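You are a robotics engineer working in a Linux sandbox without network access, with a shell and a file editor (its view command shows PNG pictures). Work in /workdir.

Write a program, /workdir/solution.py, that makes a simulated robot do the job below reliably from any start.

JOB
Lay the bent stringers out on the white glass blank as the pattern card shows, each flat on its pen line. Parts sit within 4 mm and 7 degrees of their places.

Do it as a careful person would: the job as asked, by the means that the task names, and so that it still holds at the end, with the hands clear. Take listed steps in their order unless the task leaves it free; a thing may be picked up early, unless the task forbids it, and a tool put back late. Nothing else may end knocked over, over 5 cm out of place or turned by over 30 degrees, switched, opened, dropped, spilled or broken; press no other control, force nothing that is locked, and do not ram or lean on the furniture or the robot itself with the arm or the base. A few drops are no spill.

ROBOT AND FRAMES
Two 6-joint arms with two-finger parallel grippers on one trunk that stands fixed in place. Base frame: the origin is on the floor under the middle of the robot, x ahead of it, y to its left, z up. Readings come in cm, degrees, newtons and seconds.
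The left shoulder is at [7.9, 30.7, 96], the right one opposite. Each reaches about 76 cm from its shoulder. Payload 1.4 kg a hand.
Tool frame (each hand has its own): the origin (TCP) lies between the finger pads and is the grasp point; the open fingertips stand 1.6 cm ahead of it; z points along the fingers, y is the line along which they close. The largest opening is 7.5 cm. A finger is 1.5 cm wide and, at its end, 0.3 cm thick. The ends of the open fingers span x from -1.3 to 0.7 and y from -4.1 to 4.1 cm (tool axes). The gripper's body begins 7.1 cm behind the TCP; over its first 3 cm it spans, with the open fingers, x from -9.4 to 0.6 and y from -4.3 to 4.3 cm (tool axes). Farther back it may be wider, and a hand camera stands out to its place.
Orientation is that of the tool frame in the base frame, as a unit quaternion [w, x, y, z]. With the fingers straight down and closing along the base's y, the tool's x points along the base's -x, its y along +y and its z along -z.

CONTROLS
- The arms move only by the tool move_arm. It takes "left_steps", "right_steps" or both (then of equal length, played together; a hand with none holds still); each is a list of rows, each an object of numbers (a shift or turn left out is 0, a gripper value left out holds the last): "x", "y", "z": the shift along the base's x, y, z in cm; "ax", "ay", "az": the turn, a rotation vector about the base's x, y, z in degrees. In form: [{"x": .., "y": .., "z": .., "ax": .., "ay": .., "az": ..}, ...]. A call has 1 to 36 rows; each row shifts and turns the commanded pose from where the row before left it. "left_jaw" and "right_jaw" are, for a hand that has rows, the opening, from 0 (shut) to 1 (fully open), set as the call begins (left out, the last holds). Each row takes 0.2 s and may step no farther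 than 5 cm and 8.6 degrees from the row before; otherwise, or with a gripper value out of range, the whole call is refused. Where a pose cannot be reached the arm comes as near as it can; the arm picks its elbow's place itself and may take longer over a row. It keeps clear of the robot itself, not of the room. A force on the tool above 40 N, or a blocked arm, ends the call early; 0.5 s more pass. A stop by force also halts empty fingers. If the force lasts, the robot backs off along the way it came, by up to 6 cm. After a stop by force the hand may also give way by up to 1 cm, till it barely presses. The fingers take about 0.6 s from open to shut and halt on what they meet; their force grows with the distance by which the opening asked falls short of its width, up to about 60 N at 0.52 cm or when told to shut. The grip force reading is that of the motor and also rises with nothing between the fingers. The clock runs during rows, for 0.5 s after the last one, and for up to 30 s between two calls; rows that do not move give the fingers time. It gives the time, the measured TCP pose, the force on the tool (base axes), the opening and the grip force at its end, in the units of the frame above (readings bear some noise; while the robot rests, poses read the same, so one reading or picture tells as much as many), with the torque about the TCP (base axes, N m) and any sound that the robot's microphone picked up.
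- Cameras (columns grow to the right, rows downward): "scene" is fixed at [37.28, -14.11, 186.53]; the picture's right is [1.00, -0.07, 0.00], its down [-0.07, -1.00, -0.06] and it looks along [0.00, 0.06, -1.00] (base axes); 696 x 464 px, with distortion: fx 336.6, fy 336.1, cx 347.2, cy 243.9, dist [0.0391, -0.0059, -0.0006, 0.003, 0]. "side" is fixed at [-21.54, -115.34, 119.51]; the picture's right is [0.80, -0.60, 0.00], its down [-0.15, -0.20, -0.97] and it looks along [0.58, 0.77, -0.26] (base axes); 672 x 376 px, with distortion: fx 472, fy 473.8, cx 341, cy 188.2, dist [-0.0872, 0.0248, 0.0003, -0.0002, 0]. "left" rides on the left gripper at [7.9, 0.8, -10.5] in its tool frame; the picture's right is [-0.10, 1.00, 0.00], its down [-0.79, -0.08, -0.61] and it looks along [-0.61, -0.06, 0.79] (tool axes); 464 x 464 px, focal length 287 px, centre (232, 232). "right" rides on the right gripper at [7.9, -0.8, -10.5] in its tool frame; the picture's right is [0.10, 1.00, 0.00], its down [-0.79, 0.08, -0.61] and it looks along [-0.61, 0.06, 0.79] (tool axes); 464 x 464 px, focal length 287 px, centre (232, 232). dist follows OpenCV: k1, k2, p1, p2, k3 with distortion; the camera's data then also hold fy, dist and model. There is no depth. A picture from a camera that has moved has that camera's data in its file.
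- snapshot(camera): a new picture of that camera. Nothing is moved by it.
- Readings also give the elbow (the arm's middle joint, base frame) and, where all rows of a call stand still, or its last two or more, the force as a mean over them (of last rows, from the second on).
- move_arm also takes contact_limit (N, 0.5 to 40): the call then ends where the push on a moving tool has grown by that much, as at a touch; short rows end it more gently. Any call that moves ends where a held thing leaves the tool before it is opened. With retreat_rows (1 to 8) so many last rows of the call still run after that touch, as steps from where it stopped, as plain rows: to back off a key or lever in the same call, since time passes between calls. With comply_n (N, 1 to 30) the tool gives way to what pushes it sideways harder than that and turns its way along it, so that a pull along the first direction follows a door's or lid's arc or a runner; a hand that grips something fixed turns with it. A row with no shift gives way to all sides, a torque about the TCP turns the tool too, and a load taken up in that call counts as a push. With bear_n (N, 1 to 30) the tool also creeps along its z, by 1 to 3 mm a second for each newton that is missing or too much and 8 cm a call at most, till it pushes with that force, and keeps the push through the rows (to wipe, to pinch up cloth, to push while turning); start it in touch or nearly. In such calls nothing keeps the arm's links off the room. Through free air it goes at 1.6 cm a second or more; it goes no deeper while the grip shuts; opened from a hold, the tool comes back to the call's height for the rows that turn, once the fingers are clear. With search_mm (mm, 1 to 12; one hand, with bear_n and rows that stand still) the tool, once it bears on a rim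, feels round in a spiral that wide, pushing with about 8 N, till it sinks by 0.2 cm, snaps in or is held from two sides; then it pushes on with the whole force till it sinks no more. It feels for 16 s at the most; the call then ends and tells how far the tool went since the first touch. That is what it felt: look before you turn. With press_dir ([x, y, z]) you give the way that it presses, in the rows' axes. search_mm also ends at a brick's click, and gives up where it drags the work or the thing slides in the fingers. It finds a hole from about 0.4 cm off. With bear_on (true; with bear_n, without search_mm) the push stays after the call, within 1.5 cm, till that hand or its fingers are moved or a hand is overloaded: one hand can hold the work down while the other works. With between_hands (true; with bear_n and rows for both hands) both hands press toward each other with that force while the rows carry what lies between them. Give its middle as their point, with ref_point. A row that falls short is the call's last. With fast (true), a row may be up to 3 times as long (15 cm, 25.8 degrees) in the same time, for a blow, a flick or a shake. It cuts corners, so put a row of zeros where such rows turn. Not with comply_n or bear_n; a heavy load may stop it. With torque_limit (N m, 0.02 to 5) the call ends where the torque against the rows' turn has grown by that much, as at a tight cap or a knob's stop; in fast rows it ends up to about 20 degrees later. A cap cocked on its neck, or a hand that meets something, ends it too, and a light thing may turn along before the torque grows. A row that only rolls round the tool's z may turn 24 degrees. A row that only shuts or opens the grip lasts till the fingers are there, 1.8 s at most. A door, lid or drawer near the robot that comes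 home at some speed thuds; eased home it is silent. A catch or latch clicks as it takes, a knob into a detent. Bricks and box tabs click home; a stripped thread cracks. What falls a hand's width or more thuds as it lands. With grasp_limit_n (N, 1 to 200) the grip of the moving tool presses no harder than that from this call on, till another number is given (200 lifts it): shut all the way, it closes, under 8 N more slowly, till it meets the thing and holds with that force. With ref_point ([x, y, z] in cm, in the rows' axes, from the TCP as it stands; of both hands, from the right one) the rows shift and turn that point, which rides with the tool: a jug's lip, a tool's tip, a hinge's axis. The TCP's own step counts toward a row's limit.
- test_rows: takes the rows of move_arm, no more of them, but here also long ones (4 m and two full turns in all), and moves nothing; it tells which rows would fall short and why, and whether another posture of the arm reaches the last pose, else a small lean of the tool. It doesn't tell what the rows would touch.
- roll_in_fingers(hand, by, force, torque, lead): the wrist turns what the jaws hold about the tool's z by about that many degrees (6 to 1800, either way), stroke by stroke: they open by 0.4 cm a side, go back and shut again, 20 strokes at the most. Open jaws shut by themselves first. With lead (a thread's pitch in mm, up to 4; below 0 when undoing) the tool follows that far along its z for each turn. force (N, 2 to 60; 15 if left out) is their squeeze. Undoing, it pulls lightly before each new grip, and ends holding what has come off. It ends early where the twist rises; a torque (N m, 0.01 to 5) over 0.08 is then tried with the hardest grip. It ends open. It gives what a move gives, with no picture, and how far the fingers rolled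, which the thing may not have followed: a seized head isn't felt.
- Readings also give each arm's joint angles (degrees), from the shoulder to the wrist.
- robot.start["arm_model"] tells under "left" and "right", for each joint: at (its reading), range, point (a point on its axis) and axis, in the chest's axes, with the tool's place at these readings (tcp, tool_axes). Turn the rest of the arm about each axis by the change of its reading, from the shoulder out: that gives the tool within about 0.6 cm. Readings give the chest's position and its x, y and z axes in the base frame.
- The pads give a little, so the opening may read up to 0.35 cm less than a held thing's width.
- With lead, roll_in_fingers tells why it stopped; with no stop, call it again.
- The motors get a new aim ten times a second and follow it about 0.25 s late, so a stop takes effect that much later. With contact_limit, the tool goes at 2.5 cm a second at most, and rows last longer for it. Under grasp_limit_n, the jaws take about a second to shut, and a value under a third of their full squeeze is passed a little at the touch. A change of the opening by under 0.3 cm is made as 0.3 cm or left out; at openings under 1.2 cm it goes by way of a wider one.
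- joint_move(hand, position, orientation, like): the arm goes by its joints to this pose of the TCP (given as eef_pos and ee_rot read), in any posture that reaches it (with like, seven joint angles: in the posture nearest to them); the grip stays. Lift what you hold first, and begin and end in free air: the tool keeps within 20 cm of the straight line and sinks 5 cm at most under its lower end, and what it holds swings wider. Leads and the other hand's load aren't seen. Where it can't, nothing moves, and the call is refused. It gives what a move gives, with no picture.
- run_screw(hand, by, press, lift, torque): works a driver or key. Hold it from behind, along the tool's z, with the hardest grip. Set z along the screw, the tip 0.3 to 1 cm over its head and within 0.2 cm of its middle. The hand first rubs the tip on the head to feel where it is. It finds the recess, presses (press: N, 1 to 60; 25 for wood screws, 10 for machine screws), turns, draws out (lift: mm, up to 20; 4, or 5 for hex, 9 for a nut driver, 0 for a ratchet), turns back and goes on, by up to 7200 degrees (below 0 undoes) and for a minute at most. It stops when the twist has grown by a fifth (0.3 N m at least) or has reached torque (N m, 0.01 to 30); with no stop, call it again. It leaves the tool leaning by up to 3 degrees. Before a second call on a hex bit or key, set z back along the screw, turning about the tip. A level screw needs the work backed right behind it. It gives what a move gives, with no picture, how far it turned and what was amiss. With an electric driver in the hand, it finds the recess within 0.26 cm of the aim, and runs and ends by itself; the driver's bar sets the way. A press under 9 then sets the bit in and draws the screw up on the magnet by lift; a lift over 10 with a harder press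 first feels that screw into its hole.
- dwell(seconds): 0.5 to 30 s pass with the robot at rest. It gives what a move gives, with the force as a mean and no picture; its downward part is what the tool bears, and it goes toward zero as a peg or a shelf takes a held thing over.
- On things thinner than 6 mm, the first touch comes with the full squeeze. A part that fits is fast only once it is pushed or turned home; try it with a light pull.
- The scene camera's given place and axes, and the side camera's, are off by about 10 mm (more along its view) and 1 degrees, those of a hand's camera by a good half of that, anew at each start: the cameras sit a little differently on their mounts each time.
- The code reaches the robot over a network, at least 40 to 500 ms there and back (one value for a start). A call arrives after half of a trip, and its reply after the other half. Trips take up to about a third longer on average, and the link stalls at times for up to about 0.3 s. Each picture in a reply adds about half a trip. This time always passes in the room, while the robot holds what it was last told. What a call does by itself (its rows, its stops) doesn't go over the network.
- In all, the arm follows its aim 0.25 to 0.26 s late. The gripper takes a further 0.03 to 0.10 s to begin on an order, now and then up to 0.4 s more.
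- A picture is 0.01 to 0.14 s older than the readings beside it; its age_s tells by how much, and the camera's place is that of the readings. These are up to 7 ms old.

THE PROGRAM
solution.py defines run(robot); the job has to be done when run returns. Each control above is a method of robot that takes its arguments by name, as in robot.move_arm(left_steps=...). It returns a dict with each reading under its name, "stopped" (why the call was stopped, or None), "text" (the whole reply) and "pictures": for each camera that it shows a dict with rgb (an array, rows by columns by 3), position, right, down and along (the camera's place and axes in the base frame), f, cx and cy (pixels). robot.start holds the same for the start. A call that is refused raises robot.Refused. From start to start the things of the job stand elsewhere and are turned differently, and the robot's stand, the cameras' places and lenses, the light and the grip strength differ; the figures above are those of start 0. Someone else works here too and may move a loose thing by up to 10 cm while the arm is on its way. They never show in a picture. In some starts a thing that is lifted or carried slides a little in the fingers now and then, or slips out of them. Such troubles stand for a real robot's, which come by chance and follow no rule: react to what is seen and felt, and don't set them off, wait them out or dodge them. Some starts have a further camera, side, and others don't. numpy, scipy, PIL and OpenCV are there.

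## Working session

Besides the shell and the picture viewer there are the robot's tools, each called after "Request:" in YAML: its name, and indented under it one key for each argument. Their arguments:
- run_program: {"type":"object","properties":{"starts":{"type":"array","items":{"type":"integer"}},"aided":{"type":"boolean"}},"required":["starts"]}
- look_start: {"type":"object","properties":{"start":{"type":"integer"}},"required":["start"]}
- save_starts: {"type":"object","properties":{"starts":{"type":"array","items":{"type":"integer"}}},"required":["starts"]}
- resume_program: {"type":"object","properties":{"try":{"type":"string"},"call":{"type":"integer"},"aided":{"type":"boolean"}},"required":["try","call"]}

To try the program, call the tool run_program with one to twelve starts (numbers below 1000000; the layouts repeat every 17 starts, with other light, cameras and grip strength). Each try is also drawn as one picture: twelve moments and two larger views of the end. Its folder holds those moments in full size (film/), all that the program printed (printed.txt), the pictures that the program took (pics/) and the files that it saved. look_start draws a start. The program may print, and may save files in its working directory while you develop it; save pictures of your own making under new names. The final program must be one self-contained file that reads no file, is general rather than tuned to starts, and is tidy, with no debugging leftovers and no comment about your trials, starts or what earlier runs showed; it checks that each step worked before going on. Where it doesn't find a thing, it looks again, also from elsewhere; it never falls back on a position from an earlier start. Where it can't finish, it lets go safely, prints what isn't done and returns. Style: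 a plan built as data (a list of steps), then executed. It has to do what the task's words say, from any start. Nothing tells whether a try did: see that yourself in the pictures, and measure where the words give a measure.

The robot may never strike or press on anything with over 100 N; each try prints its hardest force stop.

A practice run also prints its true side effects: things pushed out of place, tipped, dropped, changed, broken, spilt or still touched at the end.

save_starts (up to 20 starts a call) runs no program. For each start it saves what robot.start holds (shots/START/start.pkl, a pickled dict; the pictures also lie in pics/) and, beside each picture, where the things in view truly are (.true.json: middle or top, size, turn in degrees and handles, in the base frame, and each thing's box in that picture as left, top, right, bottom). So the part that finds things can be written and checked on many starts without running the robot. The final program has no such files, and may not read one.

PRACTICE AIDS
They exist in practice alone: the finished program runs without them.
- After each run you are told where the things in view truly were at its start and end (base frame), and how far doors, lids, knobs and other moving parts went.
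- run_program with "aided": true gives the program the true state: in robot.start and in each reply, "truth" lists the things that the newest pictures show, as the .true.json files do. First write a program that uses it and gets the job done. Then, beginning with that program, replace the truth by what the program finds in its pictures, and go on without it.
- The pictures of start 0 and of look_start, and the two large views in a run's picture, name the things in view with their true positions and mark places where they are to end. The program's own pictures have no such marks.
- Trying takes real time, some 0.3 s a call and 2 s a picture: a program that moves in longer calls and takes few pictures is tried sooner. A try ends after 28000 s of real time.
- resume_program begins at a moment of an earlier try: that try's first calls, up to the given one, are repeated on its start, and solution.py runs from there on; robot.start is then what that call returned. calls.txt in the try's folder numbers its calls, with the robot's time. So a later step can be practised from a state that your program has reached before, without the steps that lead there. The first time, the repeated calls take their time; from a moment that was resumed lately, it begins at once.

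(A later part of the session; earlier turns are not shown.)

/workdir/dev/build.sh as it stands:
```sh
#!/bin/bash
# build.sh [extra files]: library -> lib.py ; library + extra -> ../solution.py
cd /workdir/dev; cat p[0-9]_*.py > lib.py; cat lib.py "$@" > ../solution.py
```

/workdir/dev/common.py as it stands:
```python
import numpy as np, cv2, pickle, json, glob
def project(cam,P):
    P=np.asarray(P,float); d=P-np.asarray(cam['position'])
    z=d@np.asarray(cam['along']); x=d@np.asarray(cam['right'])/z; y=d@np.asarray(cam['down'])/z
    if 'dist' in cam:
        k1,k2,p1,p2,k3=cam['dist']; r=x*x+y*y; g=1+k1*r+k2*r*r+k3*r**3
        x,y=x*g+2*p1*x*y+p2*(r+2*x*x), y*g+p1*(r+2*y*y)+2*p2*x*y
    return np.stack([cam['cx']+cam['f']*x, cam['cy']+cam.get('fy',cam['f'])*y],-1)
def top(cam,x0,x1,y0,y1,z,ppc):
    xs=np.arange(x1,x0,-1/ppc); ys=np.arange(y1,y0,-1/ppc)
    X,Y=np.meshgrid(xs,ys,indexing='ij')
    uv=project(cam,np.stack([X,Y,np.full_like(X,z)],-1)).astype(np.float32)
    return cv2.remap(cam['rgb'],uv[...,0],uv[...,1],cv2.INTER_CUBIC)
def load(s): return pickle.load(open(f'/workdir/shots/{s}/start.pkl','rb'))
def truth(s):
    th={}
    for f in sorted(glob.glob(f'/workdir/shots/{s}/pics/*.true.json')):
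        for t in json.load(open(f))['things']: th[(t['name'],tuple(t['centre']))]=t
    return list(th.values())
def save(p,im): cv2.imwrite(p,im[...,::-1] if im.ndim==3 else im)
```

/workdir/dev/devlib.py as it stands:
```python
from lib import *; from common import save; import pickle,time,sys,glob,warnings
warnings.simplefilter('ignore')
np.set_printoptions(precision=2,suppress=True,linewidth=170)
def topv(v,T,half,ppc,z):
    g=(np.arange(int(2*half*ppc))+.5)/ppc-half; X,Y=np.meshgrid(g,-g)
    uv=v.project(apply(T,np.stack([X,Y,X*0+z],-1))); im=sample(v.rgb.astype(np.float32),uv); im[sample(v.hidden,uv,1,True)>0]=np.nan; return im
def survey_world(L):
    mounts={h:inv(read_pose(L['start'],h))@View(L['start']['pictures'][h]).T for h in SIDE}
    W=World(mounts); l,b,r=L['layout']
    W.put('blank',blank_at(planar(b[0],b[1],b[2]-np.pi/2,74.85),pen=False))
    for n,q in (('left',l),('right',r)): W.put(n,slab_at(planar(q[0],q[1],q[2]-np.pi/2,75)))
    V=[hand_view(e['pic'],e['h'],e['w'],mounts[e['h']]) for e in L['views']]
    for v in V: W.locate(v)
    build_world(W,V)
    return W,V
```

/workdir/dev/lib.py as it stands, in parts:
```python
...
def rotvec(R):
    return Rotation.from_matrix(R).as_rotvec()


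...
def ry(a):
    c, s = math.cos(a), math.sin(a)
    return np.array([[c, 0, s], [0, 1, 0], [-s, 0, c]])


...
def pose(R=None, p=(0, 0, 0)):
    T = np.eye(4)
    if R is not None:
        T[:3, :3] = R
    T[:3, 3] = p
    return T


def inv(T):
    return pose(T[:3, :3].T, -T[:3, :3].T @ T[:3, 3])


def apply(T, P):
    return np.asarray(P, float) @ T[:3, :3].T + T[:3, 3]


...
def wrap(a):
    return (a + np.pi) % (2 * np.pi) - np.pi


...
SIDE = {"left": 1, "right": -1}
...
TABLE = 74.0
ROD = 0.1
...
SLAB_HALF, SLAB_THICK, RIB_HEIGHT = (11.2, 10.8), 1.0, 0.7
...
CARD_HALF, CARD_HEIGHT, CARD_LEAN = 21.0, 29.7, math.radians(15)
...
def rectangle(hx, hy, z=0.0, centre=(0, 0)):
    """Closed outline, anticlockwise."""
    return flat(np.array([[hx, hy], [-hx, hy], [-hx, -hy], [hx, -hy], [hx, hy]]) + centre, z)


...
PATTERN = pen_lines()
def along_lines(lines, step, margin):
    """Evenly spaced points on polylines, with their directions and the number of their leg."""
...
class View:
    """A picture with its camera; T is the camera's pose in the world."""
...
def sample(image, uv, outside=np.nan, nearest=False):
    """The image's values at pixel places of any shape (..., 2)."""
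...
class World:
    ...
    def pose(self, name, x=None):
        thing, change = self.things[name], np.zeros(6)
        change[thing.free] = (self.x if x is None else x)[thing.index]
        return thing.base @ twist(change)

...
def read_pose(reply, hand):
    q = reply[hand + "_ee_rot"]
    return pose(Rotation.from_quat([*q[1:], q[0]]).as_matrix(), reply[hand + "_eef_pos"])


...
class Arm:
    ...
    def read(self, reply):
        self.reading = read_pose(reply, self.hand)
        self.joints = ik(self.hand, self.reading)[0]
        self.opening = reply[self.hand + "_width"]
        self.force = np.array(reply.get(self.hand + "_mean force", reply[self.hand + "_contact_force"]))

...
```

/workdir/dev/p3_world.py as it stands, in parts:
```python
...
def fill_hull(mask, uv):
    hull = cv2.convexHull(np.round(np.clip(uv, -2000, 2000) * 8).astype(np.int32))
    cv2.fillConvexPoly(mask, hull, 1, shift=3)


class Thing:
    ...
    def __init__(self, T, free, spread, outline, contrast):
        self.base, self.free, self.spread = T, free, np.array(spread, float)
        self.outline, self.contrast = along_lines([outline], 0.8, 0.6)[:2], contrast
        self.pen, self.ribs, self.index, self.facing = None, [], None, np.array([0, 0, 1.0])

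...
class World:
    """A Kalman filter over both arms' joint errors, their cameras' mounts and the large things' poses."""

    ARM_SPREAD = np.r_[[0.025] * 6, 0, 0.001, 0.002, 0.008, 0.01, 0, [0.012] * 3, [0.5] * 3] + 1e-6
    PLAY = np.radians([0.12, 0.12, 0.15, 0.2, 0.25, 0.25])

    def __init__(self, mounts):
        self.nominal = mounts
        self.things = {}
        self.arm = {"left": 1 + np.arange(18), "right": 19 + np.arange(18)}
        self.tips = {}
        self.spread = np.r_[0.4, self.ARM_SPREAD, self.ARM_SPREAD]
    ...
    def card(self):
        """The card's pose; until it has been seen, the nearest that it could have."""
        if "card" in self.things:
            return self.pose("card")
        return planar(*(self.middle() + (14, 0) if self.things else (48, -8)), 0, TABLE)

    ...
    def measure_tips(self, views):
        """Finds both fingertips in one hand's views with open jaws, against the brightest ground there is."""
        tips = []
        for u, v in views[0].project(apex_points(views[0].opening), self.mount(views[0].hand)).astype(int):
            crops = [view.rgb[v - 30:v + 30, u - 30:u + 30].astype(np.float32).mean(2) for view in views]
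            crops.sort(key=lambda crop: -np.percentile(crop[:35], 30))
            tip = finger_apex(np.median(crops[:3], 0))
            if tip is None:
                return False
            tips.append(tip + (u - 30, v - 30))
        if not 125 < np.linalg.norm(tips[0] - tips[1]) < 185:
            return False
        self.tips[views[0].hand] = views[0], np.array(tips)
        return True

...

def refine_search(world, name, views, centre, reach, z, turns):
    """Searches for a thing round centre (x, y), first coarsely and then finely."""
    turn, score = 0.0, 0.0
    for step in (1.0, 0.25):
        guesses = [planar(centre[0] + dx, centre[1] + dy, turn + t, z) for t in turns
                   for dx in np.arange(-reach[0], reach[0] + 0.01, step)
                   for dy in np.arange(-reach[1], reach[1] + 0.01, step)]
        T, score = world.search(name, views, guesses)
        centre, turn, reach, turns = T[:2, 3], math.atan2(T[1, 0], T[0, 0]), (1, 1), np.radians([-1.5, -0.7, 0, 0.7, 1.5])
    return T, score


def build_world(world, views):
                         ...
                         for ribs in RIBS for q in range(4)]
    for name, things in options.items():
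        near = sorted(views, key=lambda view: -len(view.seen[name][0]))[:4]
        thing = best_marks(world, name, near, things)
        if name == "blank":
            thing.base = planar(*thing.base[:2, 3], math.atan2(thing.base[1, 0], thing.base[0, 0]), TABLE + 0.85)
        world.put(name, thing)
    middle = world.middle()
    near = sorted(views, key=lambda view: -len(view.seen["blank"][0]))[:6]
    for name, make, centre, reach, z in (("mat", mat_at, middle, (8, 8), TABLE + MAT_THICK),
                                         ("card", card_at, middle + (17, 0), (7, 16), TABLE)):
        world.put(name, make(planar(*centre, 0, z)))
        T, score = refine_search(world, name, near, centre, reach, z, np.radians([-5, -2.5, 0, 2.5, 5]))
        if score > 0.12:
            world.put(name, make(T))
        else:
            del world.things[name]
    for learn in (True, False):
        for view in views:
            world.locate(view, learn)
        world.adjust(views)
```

Request:
run_program:
  starts: [13,8]

```text
start 13: the program crashed; ended at 9 s after 3 calls; force stops 0; side effects: none; picture: runs/007_start13/film.png
truly, at the start (base frame, cm): white glass blank middle [43.5, -2.5, 74.5], turned -90.0 degrees; long corner stringer middle [34.8, 26.4, 75.4], turned 163.0 degrees; long corner stringer middle [40.0, 36.5, 75.4], turned 146.0 degrees; long corner stringer middle [38.8, 25.3, 75.8], turned 132.0 degrees; long corner stringer middle [53.6, 29.2, 75.8], turned -54.0 degrees; hook stringer middle [37.8, 20.0, 75.8], turned -99.0 degrees; hook stringer middle [45.7, 18.7, 75.8], turned -99.0 degrees; short corner stringer middle [39.4, -9.6, 74.9], turned -41.0 degrees; short corner stringer middle [31.5, -43.4, 74.1],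 turned 179.0 degrees; short corner stringer middle [52.5, -39.8, 75.7], turned 53.0 degrees; short corner stringer middle [49.6, -26.8, 75.8], turned -32.0 degrees; square loop stringer middle [36.3, -45.6, 75.1], turned 13.0 degrees; square loop stringer middle [40.1, -30.0, 75.8], turned 165.0 degrees; zigzag stringer middle [48.1, -39.1, 75.8], turned -77.0 degrees; zigzag stringer middle [52.8, -38.0, 75.8], turned -77.0 degrees; ribbed cooling slab middle [44.6, 25.9, 74.8], turned -99.0 degrees
truly, at the end (base frame, cm): white glass blank middle [43.5, -2.5, 74.5], turned -90.0 degrees; long corner stringer middle [34.8, 26.4, 75.4], turned 163.0 degrees; long corner stringer middle [40.0, 36.5, 75.4], turned 146.0 degrees; long corner stringer middle [38.8, 25.3, 75.8], turned 132.0 degrees; long corner stringer middle [53.6, 29.2, 75.8], turned -54.0 degrees; hook stringer middle [37.8, 20.0, 75.8], turned -99.0 degrees; hook stringer middle [45.7, 18.7, 75.8], turned -99.0 degrees; short corner stringer middle [39.4, -9.6, 74.9], turned -41.0 degrees; short corner stringer middle [31.5, -43.4, 74.1], turned 179.0 degrees; short corner stringer middle [52.5, -39.8, 75.7], turned 53.0 degrees; short corner stringer middle [49.6, -26.8, 75.8], turned -32.0 degrees; square loop stringer middle [36.3, -45.6, 75.1], turned 13.0 degrees; square loop stringer middle [40.1, -30.0, 75.8], turned 165.0 degrees; zigzag stringer middle [48.1, -39.1, 75.8], turned -77.0 degrees; zigzag stringer middle [52.8, -38.0, 75.8], turned -77.0 degrees; matchbox middle [38.0, 65.0, 74.9], turned -20.0 degrees
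Traceback (most recent call last):
  File "solution.py", line 874, in run
    log=dict(scene=sc['pictures']['scene'],truth=[sc['truth']],start=robot.start,views=[],layout=lay)
                                                  ~~^^^^^^^^^
KeyError: 'truth'

start 8: the program crashed; ended at 8 s after 3 calls; force stops 0; side effects: none; picture: runs/007_start8/film.png
truly, at the start (base frame, cm): white glass blank middle [32.2, -12.6, 74.8], turned -64.0 degrees; long corner stringer middle [37.9, 6.1, 75.0], turned 63.0 degrees; long corner stringer middle [37.9, 3.1, 74.7], turned 170.0 degrees; long corner stringer middle [40.8, 20.7, 75.8], turned -45.0 degrees; hook stringer middle [26.7, 9.1, 75.8], turned -90.0 degrees; hook stringer middle [34.7, 9.1, 75.8], turned -90.0 degrees; short corner stringer middle [26.6, -50.1, 75.1], turned -28.0 degrees; short corner stringer middle [40.6, -40.1, 76.0], turned -47.0 degrees; short corner stringer middle [38.9, -35.8, 75.8], turned -28.0 degrees; square loop stringer middle [28.9, -52.0, 75.5], turned -69.0 degrees; zigzag stringer middle [38.2, -48.1, 75.8], turned -73.0 degrees; zigzag stringer middle [42.8, -46.7, 75.8], turned -73.0 degrees; ribbed cooling slab middle [33.4, -44.3, 74.8], turned -73.0 degrees; ribbed cooling slab middle [32.5, 16.0, 74.8], turned -90.0 degrees; pattern card middle [56.7, -12.5, 88.3], turned -90.0 degrees
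truly, at the end (base frame, cm): white glass blank middle [32.2, -12.6, 74.8], turned -64.0 degrees; long corner stringer middle [37.9, 6.1, 75.0], turned 63.0 degrees; long corner stringer middle [37.9, 3.1, 74.7], turned 170.0 degrees; long corner stringer middle [40.8, 20.7, 75.8], turned -45.0 degrees; hook stringer middle [26.7, 9.1, 75.8], turned -90.0 degrees; hook stringer middle [34.7, 9.1, 75.8], turned -90.0 degrees; short corner stringer middle [26.6, -50.1, 75.1], turned -28.0 degrees; short corner stringer middle [40.6, -40.1, 76.0], turned -47.0 degrees; short corner stringer middle [38.9, -35.8, 75.8], turned -28.0 degrees; square loop stringer middle [28.9, -52.0, 75.5], turned -69.0 degrees; zigzag stringer middle [38.2, -48.1, 75.8], turned -73.0 degrees; zigzag stringer middle [42.8, -46.7, 75.8], turned -73.0 degrees; matchbox middle [28.0, 55.0, 74.9], turned -20.0 degrees; ribbed cooling slab middle [33.4, -44.3, 74.8], turned -73.0 degrees; blue pane middle [19.0, 71.5, 80.2], turned -180.0 degrees; copper cowl middle [34.0, 67.5, 76.2], turned 90.0 degrees
Traceback (most recent call last):
  File "solution.py", line 874, in run
    log=dict(scene=sc['pictures']['scene'],truth=[sc['truth']],start=robot.start,views=[],layout=lay)
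                                                  ~~^^^^^^^^^
KeyError: 'truth'
```

Request:
run_program:
  starts: [13,8]
  aided: true

```text
start 13: the program ran to its end; ended at 152 s after 65 calls; force stops 0; side effects: none; picture: runs/008_start13/film.png
truly, at the start (base frame, cm): white glass blank middle [43.5, -2.5, 74.5], turned -90.0 degrees; long corner stringer middle [34.8, 26.4, 75.4], turned 163.0 degrees; long corner stringer middle [40.0, 36.5, 75.4], turned 146.0 degrees; long corner stringer middle [38.8, 25.3, 75.8], turned 132.0 degrees; long corner stringer middle [53.6, 29.2, 75.8], turned -54.0 degrees; hook stringer middle [37.8, 20.0, 75.8], turned -99.0 degrees; hook stringer middle [45.7, 18.7, 75.8], turned -99.0 degrees; short corner stringer middle [39.4, -9.6, 74.9], turned -41.0 degrees; short corner stringer middle [31.5, -43.4, 74.1], turned 179.0 degrees; short corner stringer middle [52.5, -39.8, 75.7], turned 53.0 degrees; short corner stringer middle [49.6, -26.8, 75.8], turned -32.0 degrees; square loop stringer middle [36.3, -45.6, 75.1], turned 13.0 degrees; square loop stringer middle [40.1, -30.0, 75.8], turned 165.0 degrees; zigzag stringer middle [48.1, -39.1, 75.8], turned -77.0 degrees; zigzag stringer middle [52.8, -38.0, 75.8], turned -77.0 degrees; ribbed cooling slab middle [44.6, 25.9, 74.8], turned -99.0 degrees
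truly, at the end (base frame, cm): white glass blank middle [43.5, -2.5, 74.5], turned -90.0 degrees; long corner stringer middle [34.8, 26.4, 75.4], turned 163.0 degrees; long corner stringer middle [40.0, 36.5, 75.4], turned 146.0 degrees; long corner stringer middle [38.8, 25.3, 75.8], turned 132.0 degrees; long corner stringer middle [53.6, 29.2, 75.8], turned -54.0 degrees; hook stringer middle [37.8, 20.0, 75.8], turned -99.0 degrees; hook stringer middle [45.7, 18.7, 75.8], turned -99.0 degrees; short corner stringer middle [39.4, -9.6, 74.9], turned -41.0 degrees; short corner stringer middle [31.5, -43.4, 74.1], turned 179.0 degrees; short corner stringer middle [52.5, -39.8, 75.7], turned 53.0 degrees; short corner stringer middle [49.6, -26.8, 75.8], turned -32.0 degrees; square loop stringer middle [36.3, -45.6, 75.1], turned 13.0 degrees; square loop stringer middle [40.1, -30.0, 75.8], turned 165.0 degrees; zigzag stringer middle [48.1, -39.1, 75.8], turned -77.0 degrees; zigzag stringer middle [52.8, -38.0, 75.8], turned -77.0 degrees; matchbox middle [38.0, 65.0, 74.9], turned -20.0 degrees

start 8: the program ran to its end; ended at 122 s after 65 calls; force stops 0; side effects: none; picture: runs/008_start8/film.png
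truly, at the start (base frame, cm): white glass blank middle [32.2, -12.6, 74.8], turned -64.0 degrees; long corner stringer middle [37.9, 6.1, 75.0], turned 63.0 degrees; long corner stringer middle [37.9, 3.1, 74.7], turned 170.0 degrees; long corner stringer middle [40.8, 20.7, 75.8], turned -45.0 degrees; hook stringer middle [26.7, 9.1, 75.8], turned -90.0 degrees; hook stringer middle [34.7, 9.1, 75.8], turned -90.0 degrees; short corner stringer middle [26.6, -50.1, 75.1], turned -28.0 degrees; short corner stringer middle [40.6, -40.1, 76.0], turned -47.0 degrees; short corner stringer middle [38.9, -35.8, 75.8], turned -28.0 degrees; square loop stringer middle [28.9, -52.0, 75.5], turned -69.0 degrees; zigzag stringer middle [38.2, -48.1, 75.8], turned -73.0 degrees; zigzag stringer middle [42.8, -46.7, 75.8], turned -73.0 degrees; ribbed cooling slab middle [33.4, -44.3, 74.8], turned -73.0 degrees; ribbed cooling slab middle [32.5, 16.0, 74.8], turned -90.0 degrees; pattern card middle [56.7, -12.5, 88.3], turned -90.0 degrees
truly, at the end (base frame, cm): white glass blank middle [32.2, -12.6, 74.8], turned -64.0 degrees; long corner stringer middle [37.9, 6.1, 75.0], turned 63.0 degrees; long corner stringer middle [37.9, 3.1, 74.7], turned 170.0 degrees; long corner stringer middle [40.8, 20.7, 75.8], turned -45.0 degrees; hook stringer middle [26.7, 9.1, 75.8], turned -90.0 degrees; hook stringer middle [34.7, 9.1, 75.8], turned -90.0 degrees; short corner stringer middle [26.6, -50.1, 75.1], turned -28.0 degrees; short corner stringer middle [40.6, -40.1, 76.0], turned -47.0 degrees; short corner stringer middle [38.9, -35.8, 75.8], turned -28.0 degrees; square loop stringer middle [28.9, -52.0, 75.5], turned -69.0 degrees; zigzag stringer middle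 [38.2, -48.1, 75.8], turned -73.0 degrees; zigzag stringer middle [42.8, -46.7, 75.8], turned -73.0 degrees; matchbox middle [28.0, 55.0, 74.9], turned -20.0 degrees; ribbed cooling slab middle [33.4, -44.3, 74.8], turned -73.0 degrees; blue pane middle [19.0, 71.5, 80.2], turned -180.0 degrees; copper cowl middle [34.0, 67.5, 76.2], turned 90.0 degrees
```

```bash
cd /workdir/dev; cat ../runs/008_start*/printed.txt; cat > t11.py <<'EOF'
from devlib import *
L=pickle.load(open(sys.argv[1]+'/log.pkl','rb'))
ims=[cv2.resize(e['pic']['rgb'],(232,232),interpolation=cv2.INTER_AREA) for e in L['views']]
ims+=[ims[0]*0]*(-len(ims)%6)
save('/tmp/a.png',np.vstack([np.hstack(ims[i:i+6]) for i in range(0,len(ims),6)]))
t=time.time(); W,V=survey_world(L); print(time.time()-t)
for n in W.things: T=W.pose(n); print(n,T[:3,3],np.degrees(rotvec(T[:3,:3])))
EOF
python t11.py ../runs/008_start8
```

```text
6.801305055618286
blank [ 31.64 -12.68  75.14] [  0.51  -0.33 -63.37]
left [31.75 15.91 75.  ] [  0.     0.   -89.69]
right [ 32.98 -44.32  75.  ] [  0.     0.   -72.95]
mat [ 32.84 -12.6   74.2 ] [0.   0.   0.37]
card [ 48.8  -10.12  74.  ] [0.   0.   0.28]
```

View /tmp/a.png

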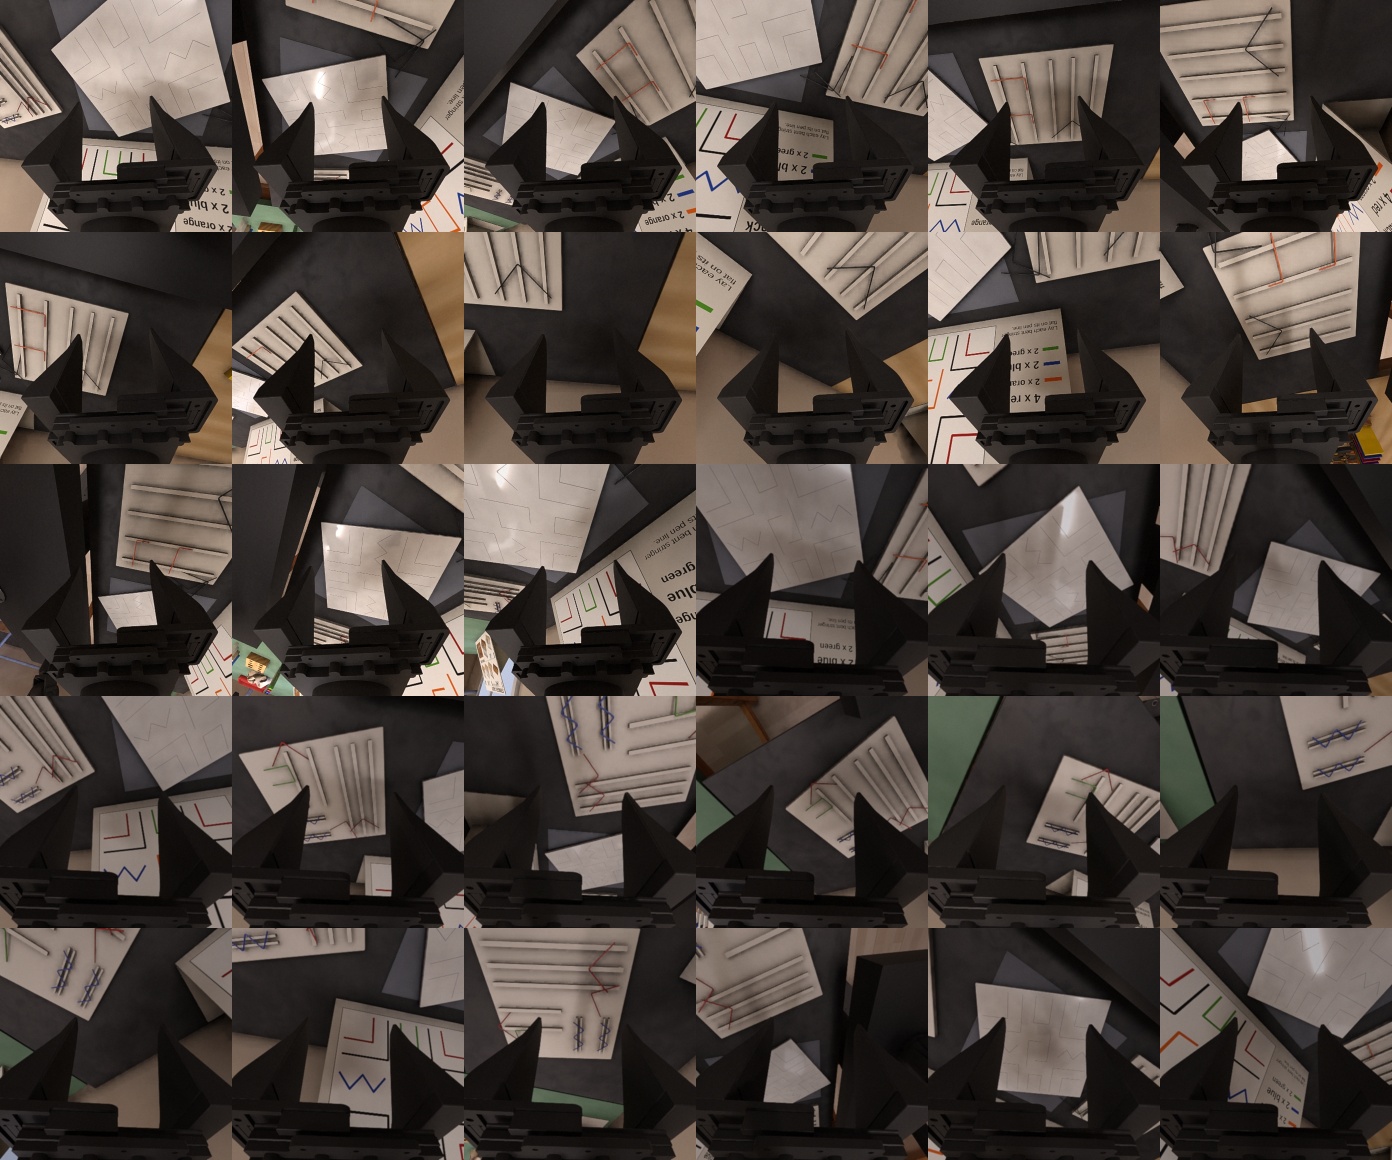

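```bash
cd /workdir/dev; cat >> devlib.py <<'EOF'
def draw_lines(im,v,lines,col,k=1,dots=False):
    for line in lines:
        P=along_lines([line],0.25,0)[0]; ok=(P-v.T[:3,3])@v.T[:3,2]>2
        for u,w in (v.project(P[ok])+.5)*k-.5:
            if 0<=u<im.shape[1] and 0<=w<im.shape[0]: im[int(round(w))%im.shape[0],int(round(u))%im.shape[1]]=col
def bright(rgb):
    return (255*np.clip(rgb/np.percentile(rgb,99.5),0,1)**0.7).astype(np.uint8)
def sheet(ims,n,path='/tmp/a.png'):
    ims=list(ims)+[ims[0]*0]*(-len(ims)%n)
    save(path,np.vstack([np.hstack(ims[i:i+n]) for i in range(0,len(ims),n)]))
def world_of(run):
    import os
    p='/tmp/w_'+os.path.basename(run)+'.pkl'
    L=pickle.load(open(run+'/log.pkl','rb'))
    if not os.path.exists(p): pickle.dump(survey_world(L),open(p,'wb'))
    return (*pickle.load(open(p,'rb')),L)
EOF
cat > t12.py <<'EOF'
from devlib import *
from common import load
for s in range(17):
    S=load(s); print(s,[(np.round((inv(read_pose(S,h))@View(S['pictures'][h]).T)[:3,3],1),np.round((inv(read_pose(S,h))@View(S['pictures'][h]).T)[:3,2],2),round(S['pictures'][h]['f'])) for h in SIDE])
W,V,L=world_of('../runs/008_start8')
ims=[]
for i in (0,4,5,10,18,25):
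    v=V[i]; im=bright(v.rgb)
    rim = np.array([[0, CARD_HALF, 29], [0, CARD_HALF, 0.1], [0, -CARD_HALF, 0.1], [0, -CARD_HALF, 29]])@ry(CARD_LEAN).T
    draw_lines(im,v,[apply(W.pose('card'),rim)],(255,0,0)); ims.append(im)
sheet(ims,3)
EOF
python t12.py
```

```text
0 [(array([  7.8,   0.8, -10.4]), array([-0.61, -0.06,  0.79]), 287), (array([  7.9,  -0.8, -10.4]), array([-0.61,  0.06,  0.79]), 287)]
1 [(array([  7.9,   0.8, -10.4]), array([-0.61, -0.06,  0.79]), 287), (array([  8. ,  -0.8, -10.4]), array([-0.61,  0.06,  0.79]), 287)]
2 [(array([  7.9,   0.8, -10.4]), array([-0.61, -0.06,  0.79]), 287), (array([  7.9,  -0.8, -10.5]), array([-0.61,  0.06,  0.79]), 287)]
3 [(array([  8. ,   0.9, -10.4]), array([-0.61, -0.06,  0.79]), 287), (array([  7.9,  -0.8, -10.4]), array([-0.61,  0.06,  0.79]), 287)]
4 [(array([  7.9,   0.8, -10.4]), array([-0.61, -0.06,  0.79]), 287), (array([  7.9,  -0.8, -10.4]), array([-0.61,  0.06,  0.79]), 287)]
5 [(array([  7.9,   0.7, -10.4]), array([-0.61, -0.06,  0.79]), 287), (array([  8. ,  -0.7, -10.4]), array([-0.61,  0.06,  0.79]), 287)]
6 [(array([  8. ,   0.8, -10.4]), array([-0.61, -0.06,  0.79]), 287), (array([  7.9,  -0.7, -10.4]), array([-0.61,  0.06,  0.79]), 287)]
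7 [(array([  8. ,   0.7, -10.4]), array([-0.61, -0.06,  0.79]), 287), (array([  7.9,  -0.8, -10.4]), array([-0.61,  0.06,  0.79]), 287)]
8 [(array([  7.9,   0.8, -10.3]), array([-0.61, -0.06,  0.79]), 287), (array([  7.9,  -0.8, -10.4]), array([-0.61,  0.06,  0.79]), 287)]
9 [(array([  8. ,   0.7, -10.4]), array([-0.61, -0.06,  0.79]), 287), (array([  7.9,  -0.8, -10.4]), array([-0.61,  0.06,  0.79]), 287)]
10 [(array([  7.9,   0.7, -10.4]), array([-0.61, -0.06,  0.79]), 287), (array([  7.9,  -0.8, -10.4]), array([-0.61,  0.06,  0.79]), 287)]
11 [(array([  8. ,   0.7, -10.4]), array([-0.61, -0.06,  0.79]), 287), (array([  7.9,  -0.7, -10.4]), array([-0.61,  0.06,  0.79]), 287)]
12 [(array([  7.9,   0.7, -10.4]), array([-0.61, -0.06,  0.79]), 287), (array([  7.9,  -0.8, -10.4]), array([-0.61,  0.06,  0.79]), 287)]
13 [(array([  7.9,   0.8, -10.4]), array([-0.61, -0.06,  0.79]), 287), (array([  8. ,  -0.8, -10.5]), array([-0.61,  0.06,  0.79]), 287)]
14 [(array([  7.9,   0.9, -10.4]), array([-0.61, -0.06,  0.79]), 287), (array([  7.9,  -0.8, -10.4]), array([-0.61,  0.06,  0.79]), 287)]
15 [(array([  8. ,   0.8, -10.4]), array([-0.61, -0.06,  0.79]), 287), (array([  7.9,  -0.7, -10.5]), array([-0.61,  0.06,  0.79]), 287)]
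16 [(array([  8. ,   0.8, -10.4]), array([-0.61, -0.06,  0.79]), 287), (array([  7.9,  -0.7, -10.4]), array([-0.61,  0.06,  0.79]), 287)]
```

View /tmp/a.png

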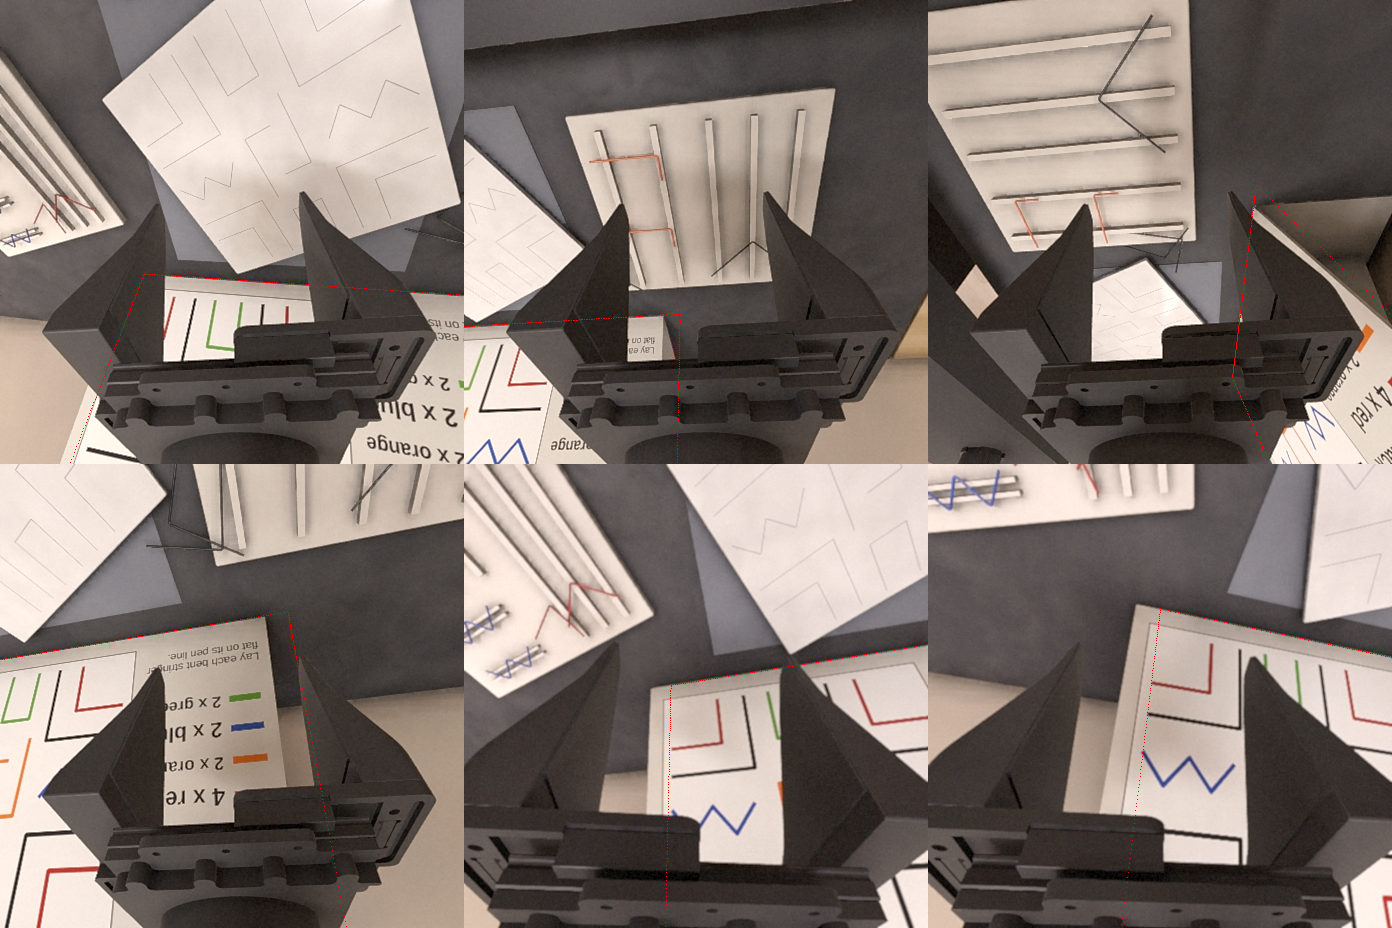

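```bash
cd /workdir/dev; python - <<'EOF'
s=open('p3_world.py').read()
s=s.replace('''    near = sorted(views, key=lambda view: -len(view.seen["blank"][0]))[:6]
''','').replace("refine_search(world, name, near, centre","refine_search(world, name, views, centre")
s=s.replace("125 < np.linalg.norm(tips[0] - tips[1]) < 185","110 < np.linalg.norm(tips[0] - tips[1]) < 205")
s=s.replace("[0.012] * 3, [0.5] * 3]","[0.012] * 3, 0.5, 0.5, 1.0]")
open('p3_world.py','w').write(s)
EOF
./build.sh probe4.py; rm -f /tmp/w_*.pkl; cat > t13.py <<'EOF'
from devlib import *
def crops(run,P,n=6):
    W,V,L=world_of(run); out=[]
    print({n:W.pose(n)[:3,3] for n in W.things})
    for v in sorted(V,key=lambda v:np.linalg.norm(v.T[:3,3]-P)):
        u,w=v.project(np.array(P,float)).astype(int)
        if 36<u<428 and 36<w<428 and not v.hidden[w,u] and len(out)<n:
            out.append(cv2.resize((255*(v.rgb[w-36:w+36,u-36:u+36]/255)**.7).astype(np.uint8),None,fx=3.2,fy=3.2,interpolation=cv2.INTER_NEAREST))
    return out+[out[0]*0]*(n-len(out))
ims=crops('../runs/008_start8',(37,3,74.5))+crops('../runs/008_start8',(27.5,-50,75.2))+crops('../runs/008_start8',(40,-46,75.8))+crops('../runs/008_start13',(32,-43.4,74.1))+crops('../runs/008_start13',(37,-45,75))+crops('../runs/008_start13',(37,23,75.6))
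sheet(ims,6)
EOF
python t13.py
```

```text
{'blank': array([ 31.64, -12.67,  75.14]), 'left': array([31.75, 15.92, 75.  ]), 'right': array([ 32.99, -44.32,  75.  ]), 'mat': array([ 32.85, -12.59,  74.2 ]), 'card': array([ 48.83, -12.37,  74.  ])}
{'blank': array([ 31.64, -12.67,  75.14]), 'left': array([31.75, 15.92, 75.  ]), 'right': array([ 32.99, -44.32,  75.  ]), 'mat': array([ 32.85, -12.59,  74.2 ]), 'card': array([ 48.83, -12.37,  74.  ])}
{'blank': array([ 31.64, -12.67,  75.14]), 'left': array([31.75, 15.92, 75.  ]), 'right': array([ 32.99, -44.32,  75.  ]), 'mat': array([ 32.85, -12.59,  74.2 ]), 'card': array([ 48.83, -12.37,  74.  ])}
{'blank': array([44.04, -2.54, 74.87]), 'left': array([45.2 , 25.87, 75.  ]), 'right': array([ 44.08, -35.  ,  75.  ]), 'mat': array([44.03, -2.53, 74.2 ]), 'card': array([60.48, -3.33, 74.  ])}
{'blank': array([44.04, -2.54, 74.87]), 'left': array([45.2 , 25.87, 75.  ]), 'right': array([ 44.08, -35.  ,  75.  ]), 'mat': array([44.03, -2.53, 74.2 ]), 'card': array([60.48, -3.33, 74.  ])}
{'blank': array([44.04, -2.54, 74.87]), 'left': array([45.2 , 25.87, 75.  ]), 'right': array([ 44.08, -35.  ,  75.  ]), 'mat': array([44.03, -2.53, 74.2 ]), 'card': array([60.48, -3.33, 74.  ])}
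```

View /tmp/a.png

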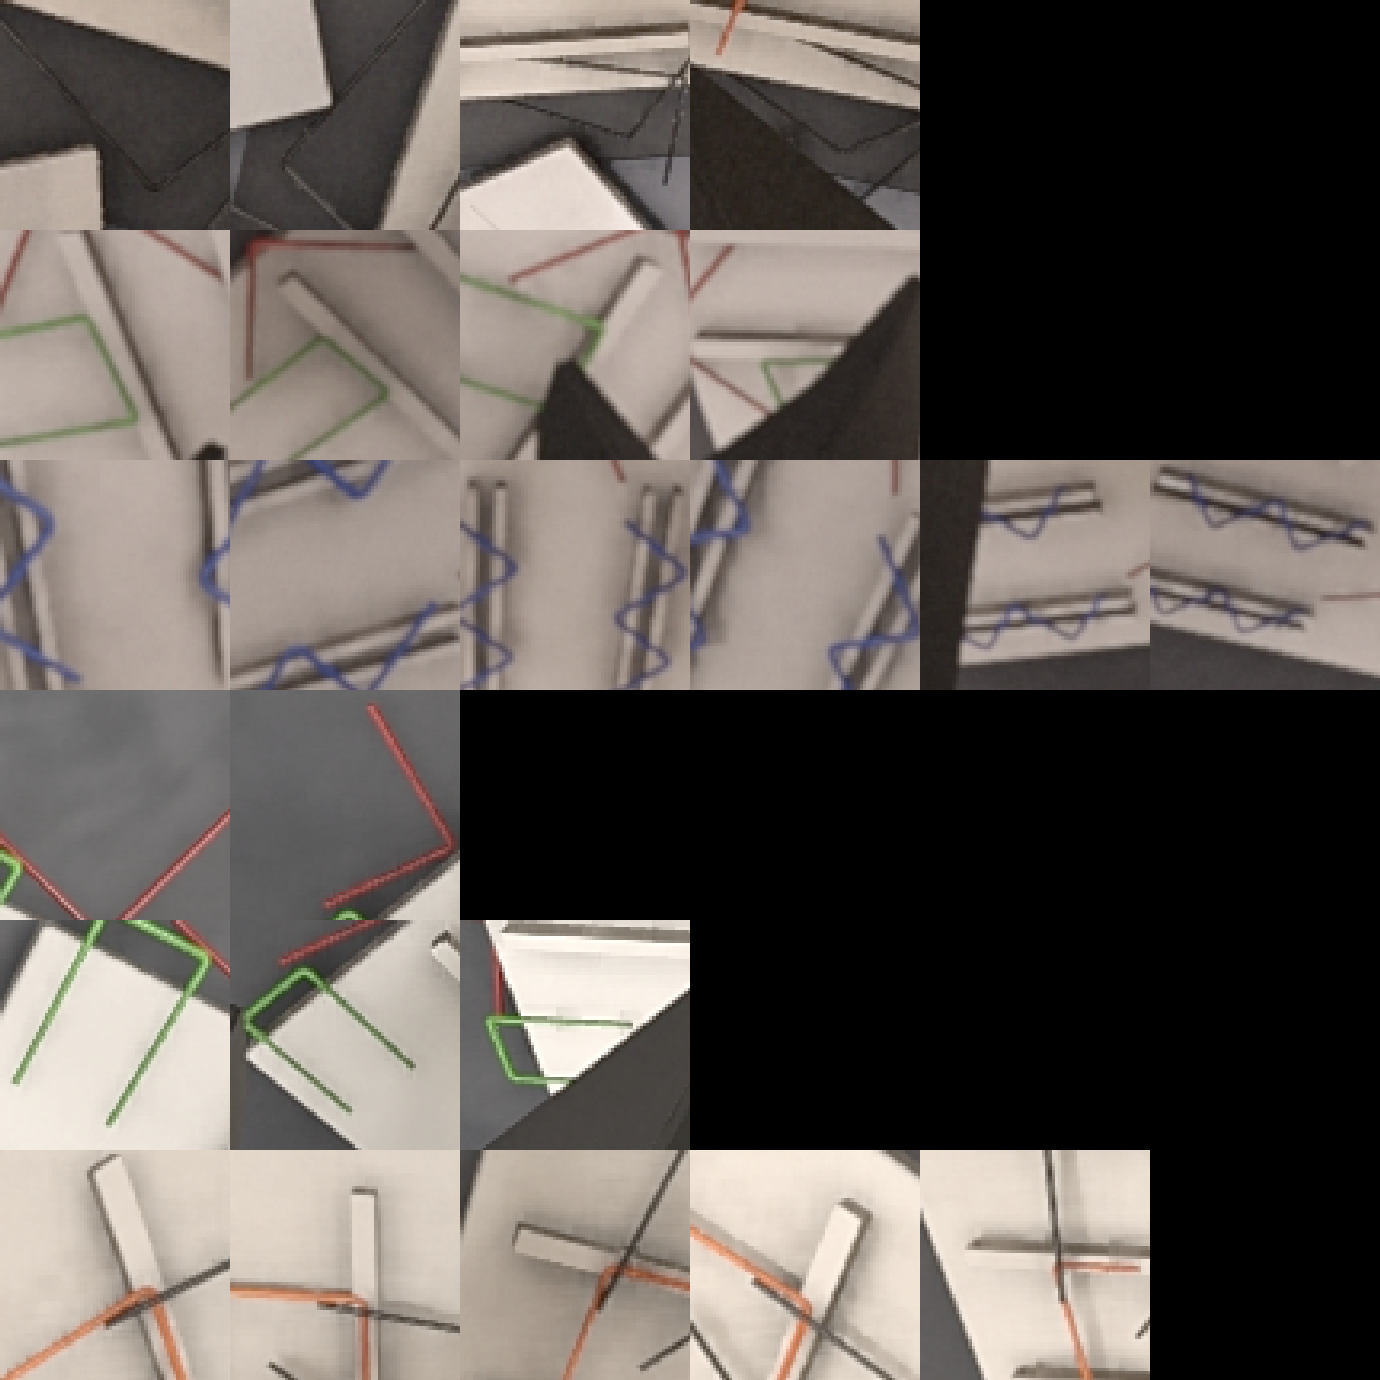

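```bash
cd /workdir/dev
cat > p4_parts.py <<'EOF'


# ------------------------------------------------------------ the stringers

KINDS = ["black", "red", "orange", "green", "blue"]
HUES = np.radians([0, 48, 130, -110])
SHAPES = {kind: line - line.mean(0) for kind, line in PATTERN}


class Relief:
    """A map of the heights of the table, mat, blank, slabs and ribs; the card's ground counts as very high."""

    CELL, CORNER, SIZE = 0.1, np.array([0.0, -90.0]), (1000, 1700)

    def __init__(self, world):
        self.map = np.full(self.SIZE, TABLE, np.float32)
        for name in ("mat", "left", "right", "blank"):
            if name in world.things:
                T = world.pose(name)
                self.fill(T, world.things[name].rim)
                for x, y, hx, hy in world.things[name].ribs:
                    self.fill(T, rectangle(hx, hy, RIB_HEIGHT, (x, y)))
        self.fill(world.card(), rectangle(25, CARD_HALF + 0.4, 30.0, (24.6, 0)))

    def cells(self, P):
        return (P[..., 1::-1] - self.CORNER[::-1]) / self.CELL

    def fill(self, T, rim):
        P, mask = apply(T, rim), np.zeros(self.SIZE, np.uint8)
        fill_hull(mask, self.cells(P))
        i, j = np.nonzero(mask)
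        xy = np.c_[i, j] * self.CELL + self.CORNER
        self.map[i, j] = np.maximum(self.map[i, j], P[0, 2] - (xy - P[0, :2]) @ T[:2, 2] / T[2, 2])

    def height(self, P):
        return sample(self.map, self.cells(np.asarray(P)), TABLE, True)


def plane_to_picture(view, corner, cell, z):
    """The homography from the cells (column along y, row along x) of a level grid to a hand camera's pixels."""
    K = np.array([[view.f[0], 0, view.centre[0]], [0, view.f[1], view.centre[1]], [0, 0, 1]])
    return K @ view.T[:3, :3].T @ np.c_[(0, cell, 0), (cell, 0, 0), np.r_[corner, z] - view.T[:3, 3]]


def mark_rods(view, relief):
    """Gives a located view its evidence of each kind of rod, and the height above which it sees at each pixel."""
    size = view.log.shape[::-1]
    ground, walls = np.full(view.log.shape, TABLE, np.float32), np.zeros(view.log.shape, bool)
    for z in TABLE + np.arange(0.05, 2.0, 0.1):
        H = np.linalg.inv(plane_to_picture(view, relief.CORNER, relief.CELL, z))
        top = cv2.warpPerspective(relief.map, H, size, flags=cv2.INTER_NEAREST, borderValue=TABLE)
        ground[top > z], walls[top > z] = z, top[top > z] > z + 0.1
    u, v = np.meshgrid(*((np.arange(n, dtype=np.float32) - c) / f for n, c, f in zip(size, view.centre, view.f)))
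    fall = -(u * view.T[2, 0] + v * view.T[2, 1] + view.T[2, 2])
    depth = (view.T[2, 3] - TABLE - 1) / np.maximum(fall, 0.01)
    ground[(ground > TABLE + 1.9) | (view.hidden > 0) | (depth > 48)] = 200
    walls = cv2.dilate((walls | (ground > 100)).astype(np.uint8), np.ones((5, 5), np.uint8))
    view.ground = np.dstack([np.where(walls > 0, 200, ground), ground]).astype(np.float32)

    rgb = cv2.GaussianBlur(view.rgb.astype(np.float32), (0, 0), 0.7)
    logs = np.log(rgb + 0.06 * np.percentile(rgb, 99) + 4)
    chroma = logs[..., :2] - logs[..., 1:]
    chroma -= (cv2.medianBlur(np.clip(chroma * 100 + 128, 0, 255).astype(np.uint8), 17) - 127.5) / 100
    width = 2 * ROD * view.f[0] / depth
    cover = width / np.sqrt(width ** 2 + 6.0)
    strength, hue = np.hypot(chroma[..., 0], chroma[..., 1]) / cover, np.arctan2(chroma[..., 1], chroma[..., 0])
    colours = [strength / 0.45 * np.clip(1.8 - abs(wrap(hue - h)) / 0.4, 0, 1) for h in HUES]

    grey = rgb.mean(2) + 3
    disc = cv2.getStructuringElement(cv2.MORPH_ELLIPSE, (11, 11))
    around = cv2.morphologyEx(grey, cv2.MORPH_CLOSE, disc)
    dark = cv2.GaussianBlur(1 - grey / around, (0, 0), 1.2) / (width / np.sqrt(width ** 2 + 16.0)) / 0.6
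    usual = cv2.medianBlur(np.clip(grey, 0, 255).astype(np.uint8), 13) + 0.5
    odd = cv2.GaussianBlur(abs(cv2.GaussianBlur(view.rgb.astype(np.float32).mean(2), (0, 0), 0.4) + 3 - usual) / usual, (0, 0), 1.2)
    low = ground < TABLE + 0.3
    odd = (odd - np.median(odd[low]) if low.any() else odd) / cover / 0.13
    black = np.where(low, odd, dark) * np.clip(2 - strength / 0.2, 0, 1)
    view.rods = [np.minimum(e, 3).astype(np.float32) for e in [black] + colours]
EOF
python - <<'EOF'
s=open('p3_world.py').read()
s=s.replace("self.base, self.free, self.spread = T, free, np.array(spread, float)","self.base, self.free, self.spread, self.rim = T, free, np.array(spread, float), outline")
open('p3_world.py','w').write(s)
EOF
./build.sh probe4.py; rm -f /tmp/w_*.pkl; cat > t14.py <<'EOF'
from devlib import *
COL=np.array([(0,0,0),(255,0,0),(255,150,0),(0,200,0),(0,0,255)])
def show(v):
    im=np.full(v.rgb.shape,255.)
    im[v.ground[...,0]>100]=(215,215,235); im[v.ground[...,1]>100]=(200,200,200)
    for k in range(5):
        a=np.clip(v.rods[k],0,1)[...,None]*(v.ground[...,min(k,1),None]<100)
        im=im*(1-a)+a*COL[k]
    return im.astype(np.uint8)
if __name__=='__main__':
    ims=[]
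    for run,idx in (('../runs/008_start8',(3,10,19)),('../runs/008_start13',(0,4,21))):
        W,V,L=world_of(run); R=Relief(W)
        t=time.time()
        for i in idx: mark_rods(V[i],R)
        print(time.time()-t)
        ims+=[bright(V[i].rgb)[:330] for i in idx]+[show(V[i])[:330] for i in idx]
    sheet(ims,3)
EOF
python t14.py
```

```text
Traceback (most recent call last):
  File "/workdir/dev/t14.py", line 15, in <module>
    for i in idx: mark_rods(V[i],R)
                  ~~~~~~~~~^^^^^^^^
  File "/workdir/dev/lib.py", line 782, in mark_rods
    chroma -= (cv2.medianBlur(np.clip(chroma * 100 + 128, 0, 255).astype(np.uint8), 17) - 127.5) / 100
               ~~~~~~~~~~~~~~^^^^^^^^^^^^^^^^^^^^^^^^^^^^^^^^^^^^^^^^^^^^^^^^^^^^^^^^^^
cv2.error: OpenCV(4.12.0) /io/opencv/modules/imgproc/src/median_blur.simd.hpp:897: error: (-215:Assertion failed) src.depth() == CV_8U && (cn == 1 || cn == 3 || cn == 4) in function 'medianBlur'
```

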